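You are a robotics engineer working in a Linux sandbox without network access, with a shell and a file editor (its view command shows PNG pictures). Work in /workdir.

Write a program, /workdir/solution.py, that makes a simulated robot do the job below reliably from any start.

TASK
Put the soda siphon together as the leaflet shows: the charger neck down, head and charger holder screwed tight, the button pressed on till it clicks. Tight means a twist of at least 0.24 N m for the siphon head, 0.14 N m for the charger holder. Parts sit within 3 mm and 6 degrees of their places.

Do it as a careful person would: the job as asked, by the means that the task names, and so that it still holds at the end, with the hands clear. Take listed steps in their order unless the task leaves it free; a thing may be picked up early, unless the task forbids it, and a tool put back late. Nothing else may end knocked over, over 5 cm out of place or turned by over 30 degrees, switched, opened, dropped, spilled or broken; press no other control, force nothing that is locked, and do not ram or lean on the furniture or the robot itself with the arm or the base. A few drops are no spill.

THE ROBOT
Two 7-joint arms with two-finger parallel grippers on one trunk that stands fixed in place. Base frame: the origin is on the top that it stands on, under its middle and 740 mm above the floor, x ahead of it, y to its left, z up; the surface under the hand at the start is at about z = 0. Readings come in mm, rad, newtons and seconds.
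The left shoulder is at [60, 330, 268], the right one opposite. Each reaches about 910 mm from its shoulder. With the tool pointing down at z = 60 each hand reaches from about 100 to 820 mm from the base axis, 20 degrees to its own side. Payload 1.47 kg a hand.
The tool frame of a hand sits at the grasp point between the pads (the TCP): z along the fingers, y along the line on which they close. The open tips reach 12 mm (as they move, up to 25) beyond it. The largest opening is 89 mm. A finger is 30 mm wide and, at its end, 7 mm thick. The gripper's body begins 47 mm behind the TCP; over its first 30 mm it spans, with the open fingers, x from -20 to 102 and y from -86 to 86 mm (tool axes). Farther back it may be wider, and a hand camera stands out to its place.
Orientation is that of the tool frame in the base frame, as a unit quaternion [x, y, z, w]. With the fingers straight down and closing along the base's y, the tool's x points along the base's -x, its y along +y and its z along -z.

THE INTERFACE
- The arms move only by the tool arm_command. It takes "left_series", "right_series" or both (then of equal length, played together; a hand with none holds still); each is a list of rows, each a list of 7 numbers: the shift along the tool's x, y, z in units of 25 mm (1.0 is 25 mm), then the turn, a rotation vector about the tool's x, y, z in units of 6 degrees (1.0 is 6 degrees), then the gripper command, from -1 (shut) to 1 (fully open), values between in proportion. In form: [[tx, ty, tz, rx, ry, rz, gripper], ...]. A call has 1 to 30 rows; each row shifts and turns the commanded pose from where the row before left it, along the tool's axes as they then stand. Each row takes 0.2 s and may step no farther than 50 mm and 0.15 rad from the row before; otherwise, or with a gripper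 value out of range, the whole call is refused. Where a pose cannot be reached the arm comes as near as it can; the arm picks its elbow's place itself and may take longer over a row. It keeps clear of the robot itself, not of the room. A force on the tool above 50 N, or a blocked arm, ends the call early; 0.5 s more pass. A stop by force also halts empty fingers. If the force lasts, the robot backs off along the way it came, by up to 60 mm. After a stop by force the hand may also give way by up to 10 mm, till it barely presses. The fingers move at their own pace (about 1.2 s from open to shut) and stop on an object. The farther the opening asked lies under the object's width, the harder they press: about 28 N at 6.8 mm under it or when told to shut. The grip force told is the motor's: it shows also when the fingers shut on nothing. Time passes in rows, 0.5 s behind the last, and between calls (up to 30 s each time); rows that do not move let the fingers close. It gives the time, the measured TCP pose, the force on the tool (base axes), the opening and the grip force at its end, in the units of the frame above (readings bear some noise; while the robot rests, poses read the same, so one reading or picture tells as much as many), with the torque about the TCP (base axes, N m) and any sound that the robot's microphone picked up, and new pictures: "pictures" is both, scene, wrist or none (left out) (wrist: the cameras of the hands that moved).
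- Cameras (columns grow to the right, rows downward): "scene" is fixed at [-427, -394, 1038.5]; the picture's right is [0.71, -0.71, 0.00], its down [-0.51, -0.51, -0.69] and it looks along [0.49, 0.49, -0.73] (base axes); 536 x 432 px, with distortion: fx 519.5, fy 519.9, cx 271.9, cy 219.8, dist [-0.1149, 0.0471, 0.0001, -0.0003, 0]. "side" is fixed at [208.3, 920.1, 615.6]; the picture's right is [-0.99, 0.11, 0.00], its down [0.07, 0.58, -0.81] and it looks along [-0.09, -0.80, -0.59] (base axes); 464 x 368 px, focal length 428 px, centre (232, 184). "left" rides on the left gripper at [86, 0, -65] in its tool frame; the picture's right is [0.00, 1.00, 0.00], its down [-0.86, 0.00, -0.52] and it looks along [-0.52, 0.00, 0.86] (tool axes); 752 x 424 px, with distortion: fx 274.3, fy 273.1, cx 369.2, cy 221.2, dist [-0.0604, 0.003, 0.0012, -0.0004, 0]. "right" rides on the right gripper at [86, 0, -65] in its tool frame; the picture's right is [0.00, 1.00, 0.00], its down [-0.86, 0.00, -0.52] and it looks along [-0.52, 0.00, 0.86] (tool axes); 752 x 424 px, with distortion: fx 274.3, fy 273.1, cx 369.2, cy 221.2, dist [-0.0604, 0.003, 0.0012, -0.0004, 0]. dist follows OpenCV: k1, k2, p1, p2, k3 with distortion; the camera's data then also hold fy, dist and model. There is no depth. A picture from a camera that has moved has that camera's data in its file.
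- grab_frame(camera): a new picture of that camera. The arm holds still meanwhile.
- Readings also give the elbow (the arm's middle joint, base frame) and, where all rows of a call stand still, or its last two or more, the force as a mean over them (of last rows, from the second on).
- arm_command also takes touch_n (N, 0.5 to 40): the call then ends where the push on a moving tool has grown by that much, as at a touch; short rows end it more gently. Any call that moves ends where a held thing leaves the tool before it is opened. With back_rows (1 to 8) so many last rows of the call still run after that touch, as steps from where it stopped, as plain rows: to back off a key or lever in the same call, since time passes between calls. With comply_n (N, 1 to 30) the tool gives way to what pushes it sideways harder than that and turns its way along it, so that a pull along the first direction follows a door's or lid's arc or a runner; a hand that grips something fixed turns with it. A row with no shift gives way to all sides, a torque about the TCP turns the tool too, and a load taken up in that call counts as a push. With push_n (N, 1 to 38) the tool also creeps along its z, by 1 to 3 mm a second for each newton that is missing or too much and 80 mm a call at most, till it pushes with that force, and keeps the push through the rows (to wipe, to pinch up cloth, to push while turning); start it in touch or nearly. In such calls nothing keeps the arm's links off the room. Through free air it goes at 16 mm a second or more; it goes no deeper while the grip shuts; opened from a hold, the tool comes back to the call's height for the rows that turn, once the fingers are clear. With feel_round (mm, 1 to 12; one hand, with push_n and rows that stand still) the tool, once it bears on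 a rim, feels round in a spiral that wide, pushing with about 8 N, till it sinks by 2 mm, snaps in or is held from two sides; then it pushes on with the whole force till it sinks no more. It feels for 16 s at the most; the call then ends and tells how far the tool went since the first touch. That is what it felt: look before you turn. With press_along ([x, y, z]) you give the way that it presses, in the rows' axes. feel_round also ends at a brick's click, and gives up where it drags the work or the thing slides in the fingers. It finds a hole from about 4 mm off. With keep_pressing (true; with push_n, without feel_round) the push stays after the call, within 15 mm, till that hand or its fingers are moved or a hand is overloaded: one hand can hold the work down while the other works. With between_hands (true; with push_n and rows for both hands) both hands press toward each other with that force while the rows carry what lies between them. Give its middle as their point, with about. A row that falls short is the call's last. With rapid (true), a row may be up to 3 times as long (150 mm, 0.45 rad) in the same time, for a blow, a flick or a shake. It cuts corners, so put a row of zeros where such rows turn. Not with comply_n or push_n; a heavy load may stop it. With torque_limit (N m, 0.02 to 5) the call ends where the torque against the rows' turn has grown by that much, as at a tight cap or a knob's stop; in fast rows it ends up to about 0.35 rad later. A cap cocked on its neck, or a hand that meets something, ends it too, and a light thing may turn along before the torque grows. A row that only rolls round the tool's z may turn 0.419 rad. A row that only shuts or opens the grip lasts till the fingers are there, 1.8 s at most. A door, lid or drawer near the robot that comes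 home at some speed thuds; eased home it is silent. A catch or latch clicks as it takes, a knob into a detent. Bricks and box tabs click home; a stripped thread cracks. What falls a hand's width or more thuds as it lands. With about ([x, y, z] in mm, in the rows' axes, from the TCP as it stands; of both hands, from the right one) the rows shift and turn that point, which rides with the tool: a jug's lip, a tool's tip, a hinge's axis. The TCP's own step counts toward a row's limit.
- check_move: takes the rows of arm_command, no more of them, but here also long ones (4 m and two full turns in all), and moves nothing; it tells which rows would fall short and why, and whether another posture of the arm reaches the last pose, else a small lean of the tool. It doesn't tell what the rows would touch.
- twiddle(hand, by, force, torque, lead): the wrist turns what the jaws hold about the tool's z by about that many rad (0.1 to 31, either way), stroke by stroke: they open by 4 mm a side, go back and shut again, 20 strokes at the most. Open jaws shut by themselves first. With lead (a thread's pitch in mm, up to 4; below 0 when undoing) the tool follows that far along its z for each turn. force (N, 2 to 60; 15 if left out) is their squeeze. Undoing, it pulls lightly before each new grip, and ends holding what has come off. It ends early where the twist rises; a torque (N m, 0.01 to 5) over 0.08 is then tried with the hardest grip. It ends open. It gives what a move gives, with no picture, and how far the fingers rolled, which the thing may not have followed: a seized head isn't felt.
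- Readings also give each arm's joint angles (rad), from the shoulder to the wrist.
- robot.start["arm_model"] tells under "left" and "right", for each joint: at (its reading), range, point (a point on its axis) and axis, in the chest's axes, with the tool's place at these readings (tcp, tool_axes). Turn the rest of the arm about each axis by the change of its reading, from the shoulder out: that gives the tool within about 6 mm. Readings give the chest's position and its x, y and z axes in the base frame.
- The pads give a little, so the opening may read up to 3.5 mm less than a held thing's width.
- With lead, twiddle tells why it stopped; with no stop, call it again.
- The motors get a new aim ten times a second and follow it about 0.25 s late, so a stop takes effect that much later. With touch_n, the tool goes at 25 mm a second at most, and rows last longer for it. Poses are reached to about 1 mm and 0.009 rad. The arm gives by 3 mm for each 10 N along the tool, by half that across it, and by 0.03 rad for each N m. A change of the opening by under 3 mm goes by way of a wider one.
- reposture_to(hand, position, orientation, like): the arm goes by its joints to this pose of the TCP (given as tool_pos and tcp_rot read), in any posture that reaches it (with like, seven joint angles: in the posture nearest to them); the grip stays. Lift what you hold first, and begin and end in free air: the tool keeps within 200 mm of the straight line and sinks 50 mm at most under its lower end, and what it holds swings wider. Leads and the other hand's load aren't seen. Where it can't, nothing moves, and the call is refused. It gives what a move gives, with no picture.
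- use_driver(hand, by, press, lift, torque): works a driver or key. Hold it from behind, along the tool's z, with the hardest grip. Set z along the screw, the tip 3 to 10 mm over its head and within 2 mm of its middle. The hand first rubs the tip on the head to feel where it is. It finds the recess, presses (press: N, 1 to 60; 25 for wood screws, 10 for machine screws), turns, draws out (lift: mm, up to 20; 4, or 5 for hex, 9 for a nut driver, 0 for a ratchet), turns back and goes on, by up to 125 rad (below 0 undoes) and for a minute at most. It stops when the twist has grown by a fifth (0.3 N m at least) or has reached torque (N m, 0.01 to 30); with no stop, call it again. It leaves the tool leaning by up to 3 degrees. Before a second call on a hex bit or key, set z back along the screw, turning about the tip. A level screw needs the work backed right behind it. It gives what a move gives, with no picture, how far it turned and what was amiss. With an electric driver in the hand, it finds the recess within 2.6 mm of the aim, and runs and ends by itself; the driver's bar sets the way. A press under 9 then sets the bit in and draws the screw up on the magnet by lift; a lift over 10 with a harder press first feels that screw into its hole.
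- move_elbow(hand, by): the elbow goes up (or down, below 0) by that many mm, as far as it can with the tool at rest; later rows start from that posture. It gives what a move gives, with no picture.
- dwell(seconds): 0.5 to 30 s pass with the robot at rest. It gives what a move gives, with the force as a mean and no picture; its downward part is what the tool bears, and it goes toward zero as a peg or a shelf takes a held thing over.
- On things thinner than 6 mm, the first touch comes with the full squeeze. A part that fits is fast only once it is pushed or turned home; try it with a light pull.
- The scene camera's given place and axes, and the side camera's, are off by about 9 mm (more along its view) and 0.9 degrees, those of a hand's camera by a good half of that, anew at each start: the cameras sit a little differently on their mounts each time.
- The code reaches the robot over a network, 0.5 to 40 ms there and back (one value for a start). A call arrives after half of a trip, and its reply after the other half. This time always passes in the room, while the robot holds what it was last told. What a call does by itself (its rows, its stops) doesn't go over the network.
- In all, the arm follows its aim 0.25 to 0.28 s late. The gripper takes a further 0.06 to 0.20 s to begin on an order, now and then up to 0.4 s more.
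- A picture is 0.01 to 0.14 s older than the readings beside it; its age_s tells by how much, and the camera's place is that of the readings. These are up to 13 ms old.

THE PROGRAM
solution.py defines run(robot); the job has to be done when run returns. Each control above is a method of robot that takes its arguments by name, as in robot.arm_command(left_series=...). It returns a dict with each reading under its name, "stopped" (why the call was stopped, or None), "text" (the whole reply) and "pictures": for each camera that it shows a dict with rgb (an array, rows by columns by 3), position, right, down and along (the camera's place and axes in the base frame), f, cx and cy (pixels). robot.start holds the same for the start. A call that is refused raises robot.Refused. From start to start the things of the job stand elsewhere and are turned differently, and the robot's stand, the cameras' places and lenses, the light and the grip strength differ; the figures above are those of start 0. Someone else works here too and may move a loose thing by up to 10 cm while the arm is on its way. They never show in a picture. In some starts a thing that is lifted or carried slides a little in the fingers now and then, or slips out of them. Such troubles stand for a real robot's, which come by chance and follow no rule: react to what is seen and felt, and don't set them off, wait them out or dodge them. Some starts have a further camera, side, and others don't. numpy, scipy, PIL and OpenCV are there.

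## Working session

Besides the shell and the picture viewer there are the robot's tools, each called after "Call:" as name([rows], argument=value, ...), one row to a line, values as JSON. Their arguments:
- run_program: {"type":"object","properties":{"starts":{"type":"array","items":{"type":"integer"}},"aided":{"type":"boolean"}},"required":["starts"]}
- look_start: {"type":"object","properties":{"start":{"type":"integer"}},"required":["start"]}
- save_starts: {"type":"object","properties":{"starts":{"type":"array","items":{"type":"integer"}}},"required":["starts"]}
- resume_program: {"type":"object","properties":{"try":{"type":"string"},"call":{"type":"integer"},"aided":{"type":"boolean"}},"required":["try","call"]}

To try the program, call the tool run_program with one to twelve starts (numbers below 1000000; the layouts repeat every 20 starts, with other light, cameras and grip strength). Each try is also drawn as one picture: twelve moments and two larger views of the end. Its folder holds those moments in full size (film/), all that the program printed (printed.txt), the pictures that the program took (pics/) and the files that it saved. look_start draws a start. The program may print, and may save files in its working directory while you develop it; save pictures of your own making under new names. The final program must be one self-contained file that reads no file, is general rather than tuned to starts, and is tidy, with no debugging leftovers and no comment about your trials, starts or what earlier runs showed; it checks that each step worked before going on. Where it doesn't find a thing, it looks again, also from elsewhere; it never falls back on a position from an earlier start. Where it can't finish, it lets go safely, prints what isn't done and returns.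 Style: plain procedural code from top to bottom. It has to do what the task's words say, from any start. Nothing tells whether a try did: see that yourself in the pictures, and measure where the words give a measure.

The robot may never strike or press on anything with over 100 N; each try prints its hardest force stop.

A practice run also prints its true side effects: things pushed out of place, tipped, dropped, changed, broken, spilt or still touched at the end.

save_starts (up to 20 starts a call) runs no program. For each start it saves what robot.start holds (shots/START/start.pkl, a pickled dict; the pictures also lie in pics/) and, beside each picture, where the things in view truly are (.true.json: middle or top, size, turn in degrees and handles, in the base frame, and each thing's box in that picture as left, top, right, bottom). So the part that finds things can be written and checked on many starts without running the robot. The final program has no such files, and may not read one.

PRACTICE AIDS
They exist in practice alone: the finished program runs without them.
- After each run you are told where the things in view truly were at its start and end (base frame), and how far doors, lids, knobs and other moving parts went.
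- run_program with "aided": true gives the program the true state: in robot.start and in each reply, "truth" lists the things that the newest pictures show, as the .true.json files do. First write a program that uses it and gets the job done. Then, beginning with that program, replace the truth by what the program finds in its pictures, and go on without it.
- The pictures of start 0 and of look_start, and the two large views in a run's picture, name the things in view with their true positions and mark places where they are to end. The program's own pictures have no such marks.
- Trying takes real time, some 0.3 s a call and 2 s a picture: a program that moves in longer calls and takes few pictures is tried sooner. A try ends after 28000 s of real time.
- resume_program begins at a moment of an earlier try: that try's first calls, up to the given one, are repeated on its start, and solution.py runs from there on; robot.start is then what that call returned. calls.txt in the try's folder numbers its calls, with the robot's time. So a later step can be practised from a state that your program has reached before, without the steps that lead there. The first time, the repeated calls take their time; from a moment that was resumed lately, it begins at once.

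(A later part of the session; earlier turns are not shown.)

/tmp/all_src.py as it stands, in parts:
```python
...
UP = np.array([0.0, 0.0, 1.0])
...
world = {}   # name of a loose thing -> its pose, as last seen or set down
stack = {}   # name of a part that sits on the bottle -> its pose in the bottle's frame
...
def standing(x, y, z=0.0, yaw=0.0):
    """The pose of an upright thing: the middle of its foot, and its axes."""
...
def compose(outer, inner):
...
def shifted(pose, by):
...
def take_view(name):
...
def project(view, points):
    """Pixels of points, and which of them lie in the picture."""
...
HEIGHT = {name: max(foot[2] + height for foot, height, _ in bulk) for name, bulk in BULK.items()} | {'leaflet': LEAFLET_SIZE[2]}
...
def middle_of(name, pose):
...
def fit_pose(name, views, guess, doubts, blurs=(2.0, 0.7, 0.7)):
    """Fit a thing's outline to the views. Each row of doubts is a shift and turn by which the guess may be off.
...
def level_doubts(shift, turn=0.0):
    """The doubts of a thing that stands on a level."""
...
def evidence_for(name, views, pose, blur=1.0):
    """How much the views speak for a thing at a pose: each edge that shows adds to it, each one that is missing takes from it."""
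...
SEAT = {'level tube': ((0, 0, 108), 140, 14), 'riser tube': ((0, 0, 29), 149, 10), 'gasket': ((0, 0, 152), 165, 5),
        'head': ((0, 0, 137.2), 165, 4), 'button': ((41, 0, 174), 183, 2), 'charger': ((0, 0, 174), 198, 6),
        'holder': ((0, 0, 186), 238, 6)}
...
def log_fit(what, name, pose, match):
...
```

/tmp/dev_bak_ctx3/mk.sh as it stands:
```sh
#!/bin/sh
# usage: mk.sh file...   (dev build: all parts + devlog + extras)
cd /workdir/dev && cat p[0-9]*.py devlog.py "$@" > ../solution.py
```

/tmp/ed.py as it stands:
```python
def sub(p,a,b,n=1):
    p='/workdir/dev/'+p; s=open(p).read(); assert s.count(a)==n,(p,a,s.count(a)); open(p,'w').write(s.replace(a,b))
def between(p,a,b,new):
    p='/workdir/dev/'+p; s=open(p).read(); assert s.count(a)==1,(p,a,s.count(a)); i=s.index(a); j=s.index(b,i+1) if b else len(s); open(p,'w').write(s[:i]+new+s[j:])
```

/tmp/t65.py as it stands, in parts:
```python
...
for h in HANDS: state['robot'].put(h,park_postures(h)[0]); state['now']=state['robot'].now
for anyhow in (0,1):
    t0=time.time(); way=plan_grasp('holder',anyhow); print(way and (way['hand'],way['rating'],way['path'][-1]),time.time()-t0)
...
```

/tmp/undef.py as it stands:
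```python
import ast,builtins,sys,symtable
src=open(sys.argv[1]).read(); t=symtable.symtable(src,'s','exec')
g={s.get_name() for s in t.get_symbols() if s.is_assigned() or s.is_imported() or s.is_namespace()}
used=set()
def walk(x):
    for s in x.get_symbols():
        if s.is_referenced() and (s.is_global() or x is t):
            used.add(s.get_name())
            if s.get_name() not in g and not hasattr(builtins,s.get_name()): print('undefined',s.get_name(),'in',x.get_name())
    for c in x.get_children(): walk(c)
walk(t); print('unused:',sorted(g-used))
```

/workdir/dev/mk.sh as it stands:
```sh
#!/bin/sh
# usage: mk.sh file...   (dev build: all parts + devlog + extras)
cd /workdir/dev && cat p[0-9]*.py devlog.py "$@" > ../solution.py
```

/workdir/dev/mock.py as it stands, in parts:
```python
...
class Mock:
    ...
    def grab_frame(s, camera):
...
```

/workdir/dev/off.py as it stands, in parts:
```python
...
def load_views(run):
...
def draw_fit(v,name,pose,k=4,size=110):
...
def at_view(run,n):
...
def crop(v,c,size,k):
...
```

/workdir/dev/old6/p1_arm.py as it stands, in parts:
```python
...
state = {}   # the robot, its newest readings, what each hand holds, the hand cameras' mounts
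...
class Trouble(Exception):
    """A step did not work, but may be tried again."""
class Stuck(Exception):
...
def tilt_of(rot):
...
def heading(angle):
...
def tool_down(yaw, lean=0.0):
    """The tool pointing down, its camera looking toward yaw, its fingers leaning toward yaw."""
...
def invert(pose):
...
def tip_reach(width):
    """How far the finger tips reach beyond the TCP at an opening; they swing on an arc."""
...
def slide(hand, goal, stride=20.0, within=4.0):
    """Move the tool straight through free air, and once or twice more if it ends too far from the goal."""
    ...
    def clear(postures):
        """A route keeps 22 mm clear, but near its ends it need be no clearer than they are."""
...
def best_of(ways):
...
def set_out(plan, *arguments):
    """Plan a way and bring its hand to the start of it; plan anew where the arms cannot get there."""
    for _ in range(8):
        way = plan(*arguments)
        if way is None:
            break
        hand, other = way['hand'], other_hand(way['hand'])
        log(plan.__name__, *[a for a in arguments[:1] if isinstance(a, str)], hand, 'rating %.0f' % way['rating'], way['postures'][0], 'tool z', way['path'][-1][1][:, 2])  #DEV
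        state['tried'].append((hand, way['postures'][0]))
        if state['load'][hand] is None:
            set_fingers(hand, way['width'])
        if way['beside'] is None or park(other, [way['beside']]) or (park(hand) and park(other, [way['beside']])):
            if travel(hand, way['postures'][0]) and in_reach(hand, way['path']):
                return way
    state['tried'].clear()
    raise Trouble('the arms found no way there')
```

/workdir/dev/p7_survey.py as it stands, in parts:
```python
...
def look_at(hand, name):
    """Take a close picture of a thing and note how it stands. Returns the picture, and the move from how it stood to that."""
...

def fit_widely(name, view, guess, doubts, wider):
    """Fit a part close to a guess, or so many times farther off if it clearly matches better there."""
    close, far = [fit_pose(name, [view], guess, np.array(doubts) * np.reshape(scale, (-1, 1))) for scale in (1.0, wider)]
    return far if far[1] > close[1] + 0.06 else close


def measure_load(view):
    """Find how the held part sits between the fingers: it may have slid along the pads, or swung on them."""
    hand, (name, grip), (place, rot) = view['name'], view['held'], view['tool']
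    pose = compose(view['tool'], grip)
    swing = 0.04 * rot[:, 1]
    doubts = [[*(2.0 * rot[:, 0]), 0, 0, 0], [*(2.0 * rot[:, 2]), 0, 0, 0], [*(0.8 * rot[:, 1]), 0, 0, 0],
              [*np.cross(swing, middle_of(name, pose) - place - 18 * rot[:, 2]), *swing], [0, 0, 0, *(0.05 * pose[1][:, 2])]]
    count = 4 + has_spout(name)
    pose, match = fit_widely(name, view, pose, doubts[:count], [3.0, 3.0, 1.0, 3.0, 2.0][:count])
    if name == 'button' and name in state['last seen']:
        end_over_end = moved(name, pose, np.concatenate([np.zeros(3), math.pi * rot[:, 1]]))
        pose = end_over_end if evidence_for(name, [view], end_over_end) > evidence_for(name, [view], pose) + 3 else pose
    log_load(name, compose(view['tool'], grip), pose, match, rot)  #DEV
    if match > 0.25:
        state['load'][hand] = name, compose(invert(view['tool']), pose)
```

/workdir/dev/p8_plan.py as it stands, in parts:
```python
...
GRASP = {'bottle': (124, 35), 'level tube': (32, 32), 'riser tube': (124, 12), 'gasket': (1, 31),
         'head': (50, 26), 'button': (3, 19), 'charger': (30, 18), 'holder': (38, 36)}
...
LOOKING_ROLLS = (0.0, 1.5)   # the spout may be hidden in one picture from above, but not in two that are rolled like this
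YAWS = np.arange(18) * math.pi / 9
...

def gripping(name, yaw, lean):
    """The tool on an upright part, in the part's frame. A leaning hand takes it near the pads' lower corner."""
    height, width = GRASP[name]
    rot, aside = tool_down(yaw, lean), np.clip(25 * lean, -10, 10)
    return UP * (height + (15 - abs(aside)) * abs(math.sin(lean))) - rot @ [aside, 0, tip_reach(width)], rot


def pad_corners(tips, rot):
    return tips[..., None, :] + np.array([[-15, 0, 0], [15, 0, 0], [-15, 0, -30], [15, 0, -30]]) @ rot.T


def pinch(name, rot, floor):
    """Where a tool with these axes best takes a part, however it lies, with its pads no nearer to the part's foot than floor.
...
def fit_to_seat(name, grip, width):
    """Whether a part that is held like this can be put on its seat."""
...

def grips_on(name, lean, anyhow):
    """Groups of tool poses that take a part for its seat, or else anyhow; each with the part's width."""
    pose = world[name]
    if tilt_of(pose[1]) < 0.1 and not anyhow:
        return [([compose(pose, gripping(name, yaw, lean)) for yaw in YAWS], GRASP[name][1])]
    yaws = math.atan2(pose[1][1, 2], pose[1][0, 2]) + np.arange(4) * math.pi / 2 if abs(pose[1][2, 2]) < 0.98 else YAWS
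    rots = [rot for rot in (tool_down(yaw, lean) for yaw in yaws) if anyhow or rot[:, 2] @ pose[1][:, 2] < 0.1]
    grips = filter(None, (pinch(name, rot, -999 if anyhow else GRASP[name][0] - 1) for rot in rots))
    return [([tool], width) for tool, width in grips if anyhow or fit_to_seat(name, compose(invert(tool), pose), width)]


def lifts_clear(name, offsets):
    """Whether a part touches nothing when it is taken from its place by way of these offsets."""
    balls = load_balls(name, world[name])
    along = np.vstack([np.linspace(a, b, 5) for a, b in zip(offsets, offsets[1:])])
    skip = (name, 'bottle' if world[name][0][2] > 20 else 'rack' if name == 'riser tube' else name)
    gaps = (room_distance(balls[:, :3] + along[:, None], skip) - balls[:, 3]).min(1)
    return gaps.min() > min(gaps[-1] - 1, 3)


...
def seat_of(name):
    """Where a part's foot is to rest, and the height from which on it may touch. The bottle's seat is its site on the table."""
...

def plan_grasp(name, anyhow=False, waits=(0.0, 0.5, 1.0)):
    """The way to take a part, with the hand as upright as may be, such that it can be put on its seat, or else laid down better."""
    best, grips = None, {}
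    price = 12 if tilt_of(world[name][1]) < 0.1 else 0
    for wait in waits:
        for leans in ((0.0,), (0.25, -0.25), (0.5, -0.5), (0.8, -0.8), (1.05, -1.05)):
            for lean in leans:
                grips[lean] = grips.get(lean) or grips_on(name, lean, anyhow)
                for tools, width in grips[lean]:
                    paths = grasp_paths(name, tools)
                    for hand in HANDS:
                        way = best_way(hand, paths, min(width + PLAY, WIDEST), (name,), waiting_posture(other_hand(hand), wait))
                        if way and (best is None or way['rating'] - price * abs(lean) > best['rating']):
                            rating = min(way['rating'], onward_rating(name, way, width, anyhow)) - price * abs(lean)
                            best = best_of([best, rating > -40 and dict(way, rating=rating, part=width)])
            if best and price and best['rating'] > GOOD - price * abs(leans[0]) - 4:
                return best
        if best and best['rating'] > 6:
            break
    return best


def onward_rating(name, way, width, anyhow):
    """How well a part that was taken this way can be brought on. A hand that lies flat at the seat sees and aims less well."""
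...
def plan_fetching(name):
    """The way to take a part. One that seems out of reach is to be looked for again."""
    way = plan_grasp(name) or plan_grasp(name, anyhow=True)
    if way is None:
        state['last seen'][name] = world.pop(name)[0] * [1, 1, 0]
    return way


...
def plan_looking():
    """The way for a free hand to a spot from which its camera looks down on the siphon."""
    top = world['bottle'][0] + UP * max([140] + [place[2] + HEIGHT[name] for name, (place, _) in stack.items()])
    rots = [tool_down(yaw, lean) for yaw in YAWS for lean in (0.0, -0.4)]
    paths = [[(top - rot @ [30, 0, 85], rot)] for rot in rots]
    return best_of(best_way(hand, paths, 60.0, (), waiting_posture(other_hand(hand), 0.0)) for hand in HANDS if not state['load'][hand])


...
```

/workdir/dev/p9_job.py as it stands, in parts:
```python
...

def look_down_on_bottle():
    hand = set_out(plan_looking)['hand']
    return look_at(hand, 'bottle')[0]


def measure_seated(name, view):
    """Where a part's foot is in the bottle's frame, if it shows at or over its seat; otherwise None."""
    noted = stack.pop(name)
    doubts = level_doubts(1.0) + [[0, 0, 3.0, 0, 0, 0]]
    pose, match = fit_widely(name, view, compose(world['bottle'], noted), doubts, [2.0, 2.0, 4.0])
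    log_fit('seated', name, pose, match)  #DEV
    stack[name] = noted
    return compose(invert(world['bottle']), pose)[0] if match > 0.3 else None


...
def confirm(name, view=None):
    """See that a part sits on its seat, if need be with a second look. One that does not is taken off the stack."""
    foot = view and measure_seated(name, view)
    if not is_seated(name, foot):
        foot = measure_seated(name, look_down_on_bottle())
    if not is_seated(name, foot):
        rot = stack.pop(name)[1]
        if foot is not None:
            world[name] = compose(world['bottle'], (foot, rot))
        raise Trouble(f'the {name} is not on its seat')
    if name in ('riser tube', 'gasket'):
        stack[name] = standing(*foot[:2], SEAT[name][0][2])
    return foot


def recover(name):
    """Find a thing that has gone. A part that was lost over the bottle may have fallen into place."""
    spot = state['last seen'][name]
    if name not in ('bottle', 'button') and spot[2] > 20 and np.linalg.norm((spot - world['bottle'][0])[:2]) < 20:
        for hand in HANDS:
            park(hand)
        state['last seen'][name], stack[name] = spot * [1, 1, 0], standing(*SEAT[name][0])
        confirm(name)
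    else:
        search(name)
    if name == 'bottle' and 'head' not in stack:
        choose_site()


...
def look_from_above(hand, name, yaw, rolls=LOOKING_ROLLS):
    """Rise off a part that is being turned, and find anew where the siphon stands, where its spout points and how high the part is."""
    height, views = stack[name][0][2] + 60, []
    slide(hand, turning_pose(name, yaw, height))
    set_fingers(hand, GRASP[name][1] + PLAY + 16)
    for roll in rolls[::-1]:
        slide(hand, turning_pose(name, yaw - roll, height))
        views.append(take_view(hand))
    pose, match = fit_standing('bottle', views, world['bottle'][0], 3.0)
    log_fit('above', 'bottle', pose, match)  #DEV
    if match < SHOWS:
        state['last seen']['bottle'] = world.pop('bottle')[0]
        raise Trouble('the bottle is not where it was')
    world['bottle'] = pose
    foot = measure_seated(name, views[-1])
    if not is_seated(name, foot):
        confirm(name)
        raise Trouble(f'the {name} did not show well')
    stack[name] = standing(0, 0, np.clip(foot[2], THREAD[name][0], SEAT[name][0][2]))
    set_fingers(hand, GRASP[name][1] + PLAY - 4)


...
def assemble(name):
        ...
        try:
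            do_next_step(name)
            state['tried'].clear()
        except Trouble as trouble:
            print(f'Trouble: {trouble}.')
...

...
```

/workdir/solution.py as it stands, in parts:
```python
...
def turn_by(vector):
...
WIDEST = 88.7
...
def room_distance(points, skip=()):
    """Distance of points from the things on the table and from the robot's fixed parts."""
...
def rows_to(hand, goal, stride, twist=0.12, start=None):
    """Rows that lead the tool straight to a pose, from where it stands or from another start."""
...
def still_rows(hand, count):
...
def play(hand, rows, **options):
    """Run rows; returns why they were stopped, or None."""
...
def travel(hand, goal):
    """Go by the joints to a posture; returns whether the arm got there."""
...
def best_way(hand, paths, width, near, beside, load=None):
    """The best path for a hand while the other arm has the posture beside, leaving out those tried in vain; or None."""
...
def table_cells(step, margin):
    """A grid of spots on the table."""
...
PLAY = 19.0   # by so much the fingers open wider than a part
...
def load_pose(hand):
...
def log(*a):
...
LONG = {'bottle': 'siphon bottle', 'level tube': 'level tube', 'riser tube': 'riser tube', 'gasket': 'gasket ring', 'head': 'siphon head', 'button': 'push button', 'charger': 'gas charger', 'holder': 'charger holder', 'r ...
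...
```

```bash
cd /workdir; cat > /tmp/t66.py <<'E'
import sys; sys.path.insert(0,'/workdir/dev')
exec(open('/workdir/dev/off.py').read())
V=load_views('027_start39'); ns=[v['n'] for v in V if 1045<v['t']<1060]; print(ns)
ims=[]
for n in ns:
    v=at_view('027_start39',n)
    world['bottle']=standing(265.01,106.44,0,math.radians(179)); stack.pop('button',None); world.pop('button',None)
    g=compose(world['bottle'],standing(*SEAT['button'][0]))
    row=[crop(v,project(v,middle_of('button',g))[0],(110,110),4)]
    for z in (0,8):
        p,m=fit_pose('button',[v],shifted(g,UP*z),level_doubts(1.0)+[[0,0,3.0,0,0,0]]); print(n,p[0],m,evidence_for('button',[v],p)); row.append(draw_fit(v,'button',p))
    ims.append(np.hstack(row))
cv2.imwrite('/workdir/v/a.png',np.vstack(ims))
E
python /tmp/t66.py; grep -h "seated" runs/02[5-7]*/printed.txt | sed 's/\[/ /g; s/\]/ /g' | awk '{n=$3; if ($4=="tube") {z=$(NF-3)} else z=$(NF-3); if ($0 ~ /off truth/) print n, z}' | awk '{a[$1]=a[$1]" "sprintf("%.0f",$2)} END{for(k in a) print k":"a[k]}'
```

```text
[87, 88]
87 [223.59 107.02 174.51] 0.6396413140458183 22.096970065627016
87 [223.12 106.74 182.22] 0.6856014487967623 24.585840809630106
88 [223.73 107.11 175.48] 0.06158575761127912 -1.1876340450756215
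88 [224.75 107.12 178.63] 0.08889344943988785 -1.795429025289963
level: -0 0 -1 0 1 1 -0 1 -0 1 1 0 1 1 1 0 1 1 1 0 1 1 1 0
gasket: -0 1 0 1 2 1 -0 1 -0 1 1 -0 2 0 2 1 -0 -0 1 -0 0 2 3 2
riser: -0 -1 -0 1 -1 -1 0 -0 -0 -1 -0 1 1 -0 0 1 -0 1 -1 2 1 1 1 -0 1
holder: -0 -0 0 -0 -1 -1 -0 -1 -1 -1 1 1 1 0 1 0 1 1 0 0 1 1 0 -0 0 -1 -0 -0 -1 -1 0 0 1 1 0 0 0 0 -0 -0 1 1 1 0 1 0 1 0 0 1 0 1 1 1 1 2 -1 -0 0 -0 -1 1 0 -0 -0 -0 1 0 0 1 1 -0 -0 -1 -1 -1 -1 1 1 1 1 1 1 2 1 1 1 1 1 1 1 1
charger: -1 0 1 0 2 0 1 1 5 0 2 1 2 0 1 0 1 0 0 -0
button: 0 -1 -1 0 2 -0 0 0 -0 0 0 0 0 0 -0 -1 1 1 1 0 1 -0 -1 -0 0 0 0 -0 -1 -0 1 -0 -0 0 -1 1 8
head: 0 -1 -0 -0 -1 0 -0 0 -0 -0 1 1 0 0 -174 0 -0 1 0 -0 1 -1 -0 -1 0 0 0 0 0 0 1 -0 -78 -79 -0 1 0 -0 -0 1 0 -0 -1 -1 -0 -1 0 -1 -0 -0 -0 -0 0 1 -1 -1 0 0 -0 1 1 1 -0 -0 0 0 -0 -0 -0 -0 0 0 1 -0 -0 -0 -0 -0 -1 0 -0 -0 0 0 1 3 -0 -0 -0 1 0 -0 -0 0 -0 -172 1 -0 -0 1 0 1 1 -0 0 0 0 0 0 -1 -0 0 -0 -1 -1 0 -0 1
```

View /workdir/v/a.png

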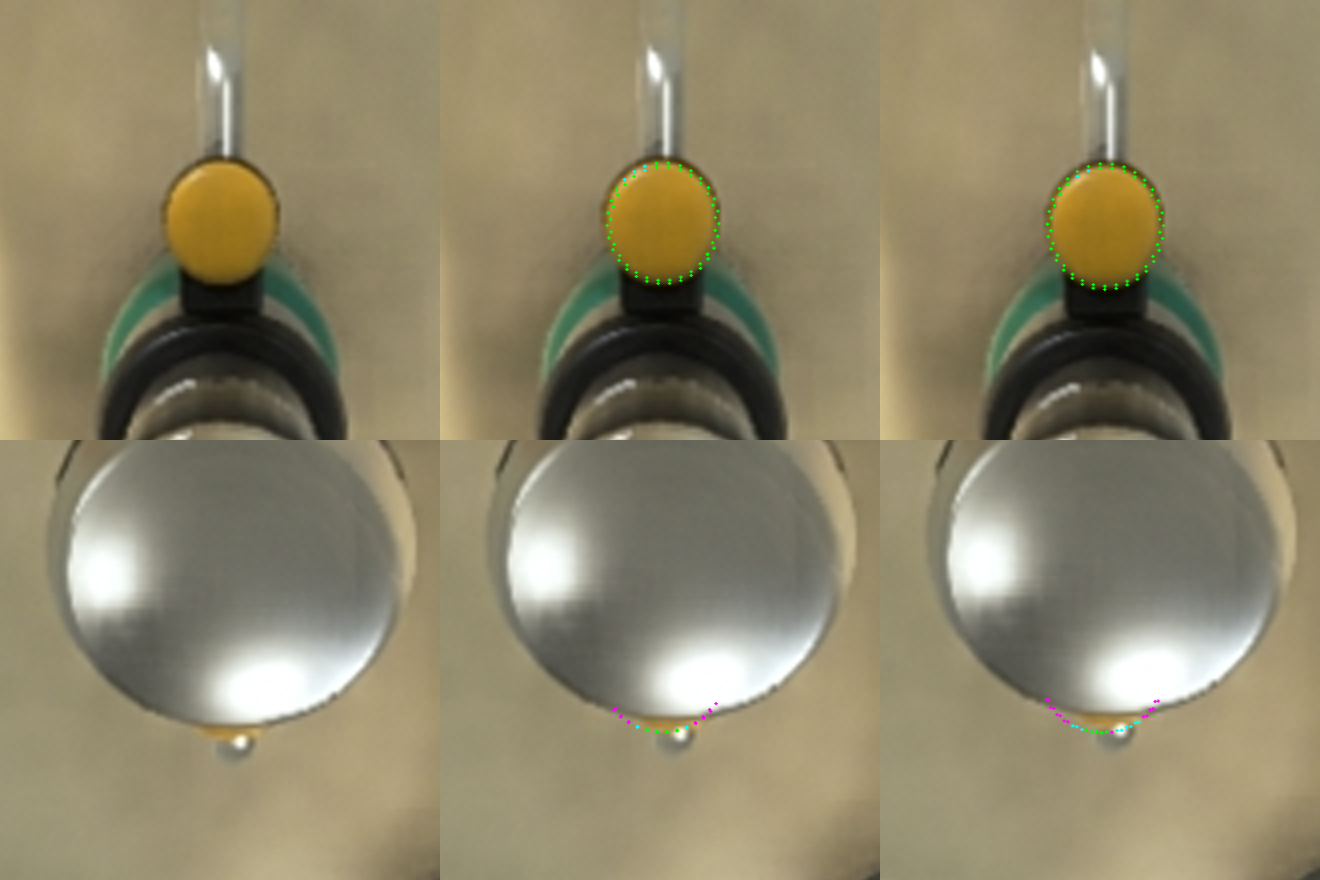

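```bash
cd /workdir; cat > /tmp/e4.py <<'E'
exec(open('/tmp/ed.py').read())
between('p8_plan.py','def gripping(name, yaw, lean):','def pad_corners','''def gripping(name, yaw, lean, shy):
    """The tool on an upright part, in the part's frame.

    A leaning hand takes it near the pads' lower corner. A shy one reaches only just past the part's middle."""
    height, width = GRASP[name]
    rot, aside = tool_down(yaw, lean), np.clip(25 * lean, -10, 10)
    back = min((15 + abs(aside)) * math.cos(lean) - 8, 0.35 * (HEIGHT[name] - height) / max(abs(math.tan(lean)), 0.01))
    tips = UP * (height + (15 - abs(aside)) * abs(math.sin(lean))) - shy * math.copysign(back, lean) * heading(yaw)
    return tips - rot @ [aside, 0, tip_reach(width)], rot


''')
between('p8_plan.py','def grips_on(name, lean, anyhow):','def lifts_clear','''def grips_on(name, lean, manner):
    """Groups of tool poses that take a part firmly or shyly for its seat, or else anyhow; each with the part's width."""
    pose, anyhow = world[name], manner == 'anyhow'
    if tilt_of(pose[1]) < 0.1 and not anyhow:
        return [([compose(pose, gripping(name, yaw, lean, manner == 'shyly')) for yaw in YAWS], GRASP[name][1])]
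    if manner == 'shyly':
        return []
    yaws = math.atan2(pose[1][1, 2], pose[1][0, 2]) + np.arange(4) * math.pi / 2 if abs(pose[1][2, 2]) < 0.98 else YAWS
    rots = [rot for rot in (tool_down(yaw, lean) for yaw in yaws) if anyhow or rot[:, 2] @ pose[1][:, 2] < 0.1]
    grips = filter(None, (pinch(name, rot, -999 if anyhow else GRASP[name][0] - 1) for rot in rots))
    return [([tool], width) for tool, width in grips if anyhow or fit_to_seat(name, compose(invert(tool), pose), width)]


''')
sub('p8_plan.py',"def plan_grasp(name, anyhow=False, waits","def plan_grasp(name, manner='firmly', waits")
sub('p8_plan.py',"grips_on(name, lean, anyhow)\n","grips_on(name, lean, manner)\n")
sub('p8_plan.py',"onward_rating(name, way, width, anyhow)) - price","onward_rating(name, way, width, manner == 'anyhow')) - price")
sub('p8_plan.py',"""    way = plan_grasp(name) or plan_grasp(name, anyhow=True)
""","""    way = plan_grasp(name)
    if way is None or way['rating'] < 4:
        way = best_of([way, plan_grasp(name, 'shyly')]) or plan_grasp(name, 'anyhow')
""")
sub('p8_plan.py','''    """The way for a free hand to a spot from which its camera looks down on the siphon."""''','''    """The way for a free hand to two spots from which its camera looks down on the siphon."""''')
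sub('p8_plan.py','''    rots = [tool_down(yaw, lean) for yaw in YAWS for lean in (0.0, -0.4)]
    paths = [[(top - rot @ [30, 0, 85], rot)] for rot in rots]
''','''    rots = [[tool_down(yaw - roll, lean) for roll in LOOKING_ROLLS] for yaw in YAWS for lean in (0.0, -0.4)]
    paths = [[(top - rot @ [20, 0, 85], rot) for rot in pair] for pair in rots]
''')
sub('p7_survey.py','def fit_widely(name, view, guess','def fit_widely(name, views, guess')
sub('p7_survey.py','[fit_pose(name, [view], guess, np.array','[fit_pose(name, views, guess, np.array')
sub('p7_survey.py','fit_widely(name, view, pose,','fit_widely(name, [view], pose,')
between('p9_job.py','def look_down_on_bottle():','    log_fit(\'seated\'','''def look_down_on_bottle():
    """Two pictures of the siphon from above."""
    way = set_out(plan_looking)
    first = look_at(way['hand'], 'bottle')[0]
    slide(way['hand'], way['path'][1])
    return [first, take_view(way['hand'])]


def measure_seated(name, views):
    """Where a part's foot is in the bottle's frame, if it shows at or over its seat; otherwise None."""
    noted = stack.pop(name)
    doubts = level_doubts(1.0) + [[0, 0, 3.0, 0, 0, 0]]
    pose, match = fit_widely(name, views, compose(world['bottle'], noted), doubts, [2.0, 2.0, 4.0])
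''')
sub('p9_job.py','foot = view and measure_seated(name, view)','foot = view and measure_seated(name, [view])')
sub('p9_job.py','measure_seated(name, views[-1])','measure_seated(name, views)')
sub('p9_job.py',"""    if name not in ('bottle', 'button') and spot[2] > 20 and np.linalg.norm((spot - world['bottle'][0])[:2]) < 20:""","""    if name != 'bottle' and spot[2] > 20 and np.linalg.norm((spot - seat_of(name)[0])[:2]) < 20:""")
sub('p1_arm.py','''        if way is None:
            break
''','''        if way is None:
            state['tried'].clear()
            break
''')
sub('p1_arm.py','''    state['tried'].clear()
    raise Trouble('the arms found no way there')''','''    raise Trouble('the arms found no way there')''')
E
python /tmp/e4.py; sed -i "s/for anyhow in (0,1):/for anyhow in ('shyly',):/; /^B=hand/,\$d" /tmp/t65.py; python /tmp/t65.py; sed -i "s/plan_grasp(name,True)/plan_grasp(name,'anyhow')/" /tmp/t47.py;  (timeout 560 python /tmp/t54.py 0 1 2 3 4 5 6 7 8 9 > /tmp/o54a.txt 2>&1 &); timeout 560 python /tmp/t54.py 10 11 12 13 14 15 16 17 18 19 > /tmp/o54b.txt 2>&1; cat /tmp/o54a.txt /tmp/o54b.txt | grep -E "==|TROUBLE|NONE| r-| r[0-9] |Error" | cut -c1-200
```

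```text
('left', np.float64(27.746614300860422), (array([   8.19, -230.67,   66.46]), array([[-0.15,  0.98,  0.08],
       [ 0.86,  0.17, -0.47],
       [-0.48,  0.  , -0.88]]))) 1.3448693752288818
== layout 0 site None 7s
== layout 1 site None 8s
== layout 2 site [261.63 173.24   0.  ] 25s
== layout 3 site [352.5  97.5   0. ] 26s
== layout 4 site None 8s
== layout 5 site None 7s
== layout 6 site None 6s
== layout 7 site None 7s
== layout 8 site None 7s
== layout 9 site None 7s
== layout 10 site None 9s
== layout 11 site None 36s
   head r r6 lean 0.50 screw l r17 hold 1/2.0/0s 3/3.3/3s 4/4.7/2s 1/1.7/0s 1/1.5/0s 1/2.1/0s 20s
== layout 12 site None 7s
== layout 13 site None 5s
== layout 14 site None 6s
== layout 15 site None 6s
   head l r32 lean -0.00 screw r r27 hold 4/1.8/2s NONE 16s NONE 16s 6/2.7/15s 1/1.8/0s 1/1.6/0s 1/1.7/0s 51s
== layout 16 site None 7s
== layout 17 site None 45s
== layout 18 site None 19s
== layout 19 site [286.97 171.2    0.  ] 21s
```

```bash
cd /workdir; cat > dev/x_drop.py <<'E'

_put_on = put_on
def put_on(hand):
    name = state['load'][hand][0]
    if name in state.setdefault('dropped', []):
        return _put_on(hand)
    state['dropped'].append(name)
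    dice = np.random.default_rng(int(abs(world['bottle'][0][0]) * 100) + len(state['dropped']))
    spots = table_cells(20, 170).reshape(-1, 3)
    spots = spots[(room_distance(spots + UP * 30) > 90) & (room_distance(spots + UP * 200) > 90) & (np.linalg.norm(spots - [250, 0, 0], axis=1) < 450)]
    for spot in dice.permutation(spots)[:40]:
        h, d = dice.uniform(60, 130), heading(dice.uniform(0, 6.3))
        tip = turn_by([0, dice.choice([0.0, -1.0, 1.0, 0.6]), 0])
        paths = [[shifted(compose((spot + UP * h, turn_by(UP * yaw) @ tip), invert(state['load'][hand][1])), k * d) for k in (-40, 20)] for yaw in YAWS]
        way = best_way(hand, paths, GRASP[name][1] + PLAY, (), None, state['load'][hand])
        if way and way['rating'] > 15 and travel(hand, way['postures'][0]): break
    else:
        return _put_on(hand)
    state['last seen'][name] = load_pose(hand)[0]
    state['load'][hand] = None
    state['width'][hand] = WIDEST
    play(hand, rows_to(hand, way['path'][1], 15) + still_rows(hand, 12))
    r = state['robot'].grab_frame(camera='scene')
    log('DROPPED', name, spot, 'h %.0f' % h, [(t['centre'], t['tilt']) for t in r['truth'] if t['name'] == LONG[name]])
    raise Trouble('test drop')
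_finish = finish
def finish():
    _finish()
    print('\n' * 3000)
E
sh dev/mk.sh x_drop.py; python /tmp/undef.py solution.py
```

```text
unused: ['begin0', 'dump', 'run', 'show', 'time']
```

Call:
run_program(starts=[37,38,20,24,25,28,30,32], aided=true)

```text
start 37: the program ran to its end; ended at 1310 s after 585 calls; force stops 0; side effects: siphon head on the floor; picture: runs/030_start37/film.png
truly, at the start (base frame, mm): siphon bottle middle [157.0, 64.0, 70.0], turned 125.0 degrees; level tube middle [188.0, 151.0, 21.0], turned -48.0 degrees; riser tube middle [334.0, 353.0, 74.0], turned -78.0 degrees; gas charger middle [210.0, 249.0, 32.0], turned 96.0 degrees; siphon head middle [335.0, -378.0, 35.0], turned -85.0 degrees; push button middle [107.0, -160.0, 8.0], turned 29.0 degrees; charger holder middle [13.0, -246.0, 36.0], turned 61.0 degrees; tube holder middle [334.0, 353.0, 38.0], turned -78.0 degrees; soda siphon leaflet middle [502.0, -14.0, 133.0], turned -100.0 degrees
truly, at the end (base frame, mm): siphon bottle middle [157.0, 64.0, 70.0], turned 125.0 degrees; level tube middle [156.0, 63.0, 129.0], turned 15.0 degrees; riser tube middle [156.0, 63.0, 97.0], turned 30.0 degrees; gasket ring middle [156.0, 63.0, 156.0], turned -161.0 degrees; gas charger middle [210.0, 249.0, 32.0], turned 96.0 degrees; siphon head middle [-87.0, -649.0, -722.0], turned 125.0 degrees; push button middle [107.0, -160.0, 8.0], turned 29.0 degrees; charger holder middle [13.0, -246.0, 36.0], turned 61.0 degrees

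start 38: the program ran to its end; ended at 2903 s after 1953 calls; force stops 0; side effects: none; picture: runs/030_start38/film.png
truly, at the start (base frame, mm): siphon bottle middle [334.0, -496.0, 70.0], turned -6.0 degrees; level tube middle [101.0, -68.0, 21.0], turned -27.0 degrees; riser tube middle [91.0, -175.0, 74.0], turned -42.0 degrees; gasket ring middle [161.0, -371.0, 4.0], turned 43.0 degrees; gas charger middle [202.0, -12.0, 32.0], turned 143.0 degrees; siphon head middle [394.0, -205.0, 35.0], turned 128.0 degrees; push button middle [257.0, -129.0, 8.0], turned -58.0 degrees; charger holder middle [448.0, -432.0, 36.0], turned -64.0 degrees; soda siphon leaflet middle [550.0, -42.0, 133.0], turned -39.0 degrees
truly, at the end (base frame, mm): siphon bottle middle [646.0, -680.0, 70.0], turned 36.0 degrees; level tube middle [645.0, -680.0, 129.0], turned 130.0 degrees; riser tube middle [645.0, -679.0, 97.0], turned -100.0 degrees; gas charger middle [202.0, -12.0, 32.0], turned 143.0 degrees; siphon head middle [623.0, -664.0, 172.0], turned 145.0 degrees; push button middle [257.0, -129.0, 8.0], turned -58.0 degrees; charger holder middle [448.0, -432.0, 36.0], turned -64.0 degrees

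start 20: the program ran to its end; ended at 1878 s after 1014 calls; force stops 0; side effects: siphon button on the floor; picture: runs/030_start20/film.png
truly, at the start (base frame, mm): siphon bottle middle [349.0, 228.0, 70.0], turned -102.0 degrees; level tube middle [99.0, 508.0, 21.0], turned 43.0 degrees; riser tube middle [205.0, 430.0, 74.0], turned -88.0 degrees; gasket ring middle [154.0, -135.0, 4.0], turned 97.0 degrees; gas charger middle [225.0, 93.0, 32.0], turned 134.0 degrees; siphon head middle [124.0, 40.0, 35.0], turned -14.0 degrees; push button middle [242.0, 266.0, 8.0], turned -56.0 degrees; charger holder middle [221.0, -6.0, 36.0], turned -15.0 degrees; soda siphon leaflet middle [513.0, 91.0, 133.0], turned -94.0 degrees
truly, at the end (base frame, mm): siphon bottle middle [356.0, 225.0, 70.0], turned 137.0 degrees; level tube middle [355.0, 225.0, 129.0], turned 141.0 degrees; gasket ring middle [356.0, 225.0, 156.0], turned 175.0 degrees; gas charger middle [260.0, -146.0, 9.0], turned 130.0 degrees; siphon head middle [374.0, 245.0, 163.0], turned 47.0 degrees; push button middle [-697.0, -718.0, -732.0], turned -90.0 degrees; charger holder middle [221.0, -6.0, 36.0], turned -15.0 degrees; tube holder middle [205.0, 430.0, 38.0], turned -88.0 degrees

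start 24: the program ran to its end; ended at 1246 s after 601 calls; force stops 0; side effects: siphon gasket on the floor; picture: runs/030_start24/film.png
truly, at the start (base frame, mm): siphon bottle middle [157.0, 119.0, 70.0], turned 24.0 degrees; level tube middle [192.0, 319.0, 21.0], turned -85.0 degrees; riser tube middle [315.0, 558.0, 74.0], turned -72.0 degrees; gasket ring middle [189.0, -246.0, 4.0], turned -137.0 degrees; gas charger middle [86.0, 523.0, 32.0], turned 153.0 degrees; siphon head middle [275.0, 332.0, 35.0], turned 82.0 degrees; push button middle [360.0, 108.0, 8.0], turned -136.0 degrees; charger holder middle [335.0, -120.0, 36.0], turned 110.0 degrees; soda siphon leaflet middle [561.0, 197.0, 133.0], turned -109.0 degrees; tube holder middle [315.0, 558.0, 38.0], turned -72.0 degrees
truly, at the end (base frame, mm): siphon bottle middle [157.0, 119.0, 70.0], turned 24.0 degrees; level tube middle [156.0, 119.0, 129.0], turned 149.0 degrees; riser tube middle [155.0, 118.0, 97.0], turned 33.0 degrees; gasket ring middle [249.0, -821.0, -736.0], turned 71.0 degrees; gas charger middle [86.0, 523.0, 32.0], turned 153.0 degrees; siphon head middle [275.0, 332.0, 35.0], turned 82.0 degrees; push button middle [360.0, 108.0, 8.0], turned -136.0 degrees; charger holder middle [335.0, -120.0, 36.0], turned 110.0 degrees; tube holder middle [315.0, 558.0, 38.0], turned -72.0 degrees

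start 25: the program ran to its end; ended at 1420 s after 775 calls; force stops 0; side effects: none; picture: runs/030_start25/film.png
truly, at the start (base frame, mm): siphon bottle middle [287.0, -189.0, 70.0], turned -56.0 degrees; level tube middle [248.0, -106.0, 21.0], turned -43.0 degrees; riser tube middle [174.0, 153.0, 74.0], turned -118.0 degrees; gasket ring middle [307.0, -485.0, 4.0], turned -83.0 degrees; gas charger middle [118.0, -116.0, 32.0], turned 2.0 degrees; siphon head middle [203.0, -440.0, 35.0], turned 33.0 degrees; push button middle [193.0, -254.0, 8.0], turned 3.0 degrees; charger holder middle [177.0, -314.0, 36.0], turned -52.0 degrees; soda siphon leaflet middle [536.0, -245.0, 133.0], turned -100.0 degrees
truly, at the end (base frame, mm): siphon bottle middle [290.0, -189.0, 70.0], turned 70.0 degrees; level tube middle [290.0, -189.0, 129.0], turned -24.0 degrees; riser tube middle [290.0, -189.0, 97.0], turned 93.0 degrees; gasket ring middle [290.0, -189.0, 156.0], turned -46.0 degrees; gas charger middle [290.0, -189.0, 206.0], turned -143.0 degrees; siphon head middle [290.0, -217.0, 163.0], turned -91.0 degrees; push button middle [290.0, -230.0, 182.0], turned -163.0 degrees; charger holder middle [290.0, -189.0, 210.0], turned -160.0 degrees

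start 28: the program ran to its end; ended at 2003 s after 1162 calls; force stops 0; side effects: none; picture: runs/030_start28/film.png
truly, at the start (base frame, mm): siphon bottle middle [235.0, -134.0, 70.0], turned -107.0 degrees; level tube middle [319.0, -108.0, 21.0], turned 46.0 degrees; riser tube middle [174.0, 116.0, 74.0], turned -109.0 degrees; gasket ring middle [57.0, -531.0, 4.0], turned -10.0 degrees; gas charger middle [105.0, -228.0, 32.0], turned -74.0 degrees; siphon head middle [128.0, -136.0, 35.0], turned 113.0 degrees; push button middle [55.0, -708.0, 8.0], turned -102.0 degrees; charger holder middle [25.0, -445.0, 36.0], turned -135.0 degrees; soda siphon leaflet middle [482.0, -227.0, 133.0], turned -86.0 degrees; tube holder middle [174.0, 116.0, 38.0], turned -109.0 degrees
truly, at the end (base frame, mm): siphon bottle middle [244.0, -125.0, 70.0], turned 130.0 degrees; level tube middle [245.0, -125.0, 129.0], turned -91.0 degrees; riser tube middle [245.0, -125.0, 97.0], turned -49.0 degrees; gasket ring middle [245.0, -125.0, 156.0], turned 146.0 degrees; gas charger middle [105.0, -228.0, 32.0], turned -74.0 degrees; siphon head middle [217.0, -124.0, 163.0], turned 178.0 degrees; push button middle [259.0, -1.0, 9.0], turned 92.0 degrees; charger holder middle [25.0, -445.0, 36.0], turned -135.0 degrees

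start 30: the program ran to its end; ended at 3487 s after 2195 calls; force stops 0; side effects: none; picture: runs/030_start30/film.png
truly, at the start (base frame, mm): siphon bottle middle [104.0, -96.0, 70.0], turned 37.0 degrees; level tube middle [260.0, -96.0, 21.0], turned -7.0 degrees; riser tube middle [218.0, 145.0, 74.0], turned -92.0 degrees; gasket ring middle [134.0, -191.0, 4.0], turned -107.0 degrees; gas charger middle [117.0, 195.0, 32.0], turned 44.0 degrees; siphon head middle [286.0, -280.0, 35.0], turned 72.0 degrees; push button middle [187.0, -203.0, 8.0], turned 100.0 degrees; charger holder middle [30.0, -462.0, 36.0], turned 84.0 degrees; soda siphon leaflet middle [556.0, -13.0, 133.0], turned -78.0 degrees; tube holder middle [218.0, 145.0, 38.0], turned -92.0 degrees
truly, at the end (base frame, mm): siphon bottle middle [185.0, 35.0, 70.0], turned 73.0 degrees; level tube middle [185.0, 35.0, 129.0], turned 32.0 degrees; riser tube middle [185.0, 35.0, 97.0], turned 170.0 degrees; gasket ring middle [185.0, 34.0, 156.0], turned -176.0 degrees; siphon head middle [184.0, 62.0, 163.0], turned 92.0 degrees; push button middle [183.0, 76.0, 182.0], turned 158.0 degrees; charger holder middle [185.0, 35.0, 210.0], turned 124.0 degrees

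start 32: the program ran to its end; ended at 1364 s after 722 calls; force stops 0; side effects: none; picture: runs/030_start32/film.png
truly, at the start (base frame, mm): siphon bottle middle [250.0, 66.0, 70.0], turned 39.0 degrees; level tube middle [476.0, 212.0, 21.0], turned 78.0 degrees; riser tube middle [463.0, 505.0, 74.0], turned -132.0 degrees; gasket ring middle [126.0, 130.0, 4.0], turned -30.0 degrees; gas charger middle [291.0, 533.0, 32.0], turned 161.0 degrees; siphon head middle [-13.0, 139.0, 35.0], turned 61.0 degrees; push button middle [159.0, 229.0, 8.0], turned -160.0 degrees; charger holder middle [52.0, 211.0, 36.0], turned 53.0 degrees; tube holder middle [463.0, 505.0, 38.0], turned -132.0 degrees; soda siphon leaflet middle [547.0, 58.0, 133.0], turned -129.0 degrees
truly, at the end (base frame, mm): siphon bottle middle [262.0, 78.0, 70.0], turned -106.0 degrees; level tube middle [262.0, 78.0, 129.0], turned 6.0 degrees; riser tube middle [261.0, 78.0, 97.0], turned -93.0 degrees; gasket ring middle [262.0, 79.0, 156.0], turned 16.0 degrees; gas charger middle [263.0, 79.0, 206.0], turned 50.0 degrees; siphon head middle [240.0, 62.0, 163.0], turned -145.0 degrees; push button middle [229.0, 55.0, 182.0], turned -56.0 degrees; charger holder middle [262.0, 78.0, 210.0], turned 86.0 degrees
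```

```bash
cd /workdir; ls; ls runs | tail -30; wc -l dev/*.py; cat dev/mk.sh
```

```text
dev
pics
runs
shots
solution.py
start0
v
025_start29
025_start30
025_start32
025_start39
026_start22
026_start23
026_start29
026_start31
026_start33
026_start35
026_start37
026_start39
027_start21
027_start27
027_start31
027_start34
027_start35
027_start36
027_start37
027_start39
028_start37
029_start37
030_start20
030_start24
030_start25
030_start28
030_start30
030_start32
030_start37
030_start38
    45 dev/base0.py
    52 dev/devlog.py
    66 dev/kin0.py
    23 dev/loadrun.py
    13 dev/mock.py
    60 dev/off.py
   616 dev/p1_arm.py
   173 dev/p2_camera.py
    45 dev/p3_table.py
   142 dev/p4_shapes.py
   118 dev/p5_fit.py
   249 dev/p6_find.py
   129 dev/p7_survey.py
   321 dev/p8_plan.py
   441 dev/p9_job.py
    22 dev/viz.py
    13 dev/x_body.py
    29 dev/x_collect.py
    58 dev/x_common.py
    29 dev/x_drop.py
    17 dev/x_exp1.py
    16 dev/x_exp2.py
    25 dev/x_exp3.py
    36 dev/x_exp4.py
    30 dev/x_keep.py
    26 dev/x_probe.py
    55 dev/x_run.py
  2849 total
#!/bin/sh
# usage: mk.sh file...   (dev build: all parts + devlog + extras)
cd /workdir/dev && cat p[0-9]*.py devlog.py "$@" > ../solution.py
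```

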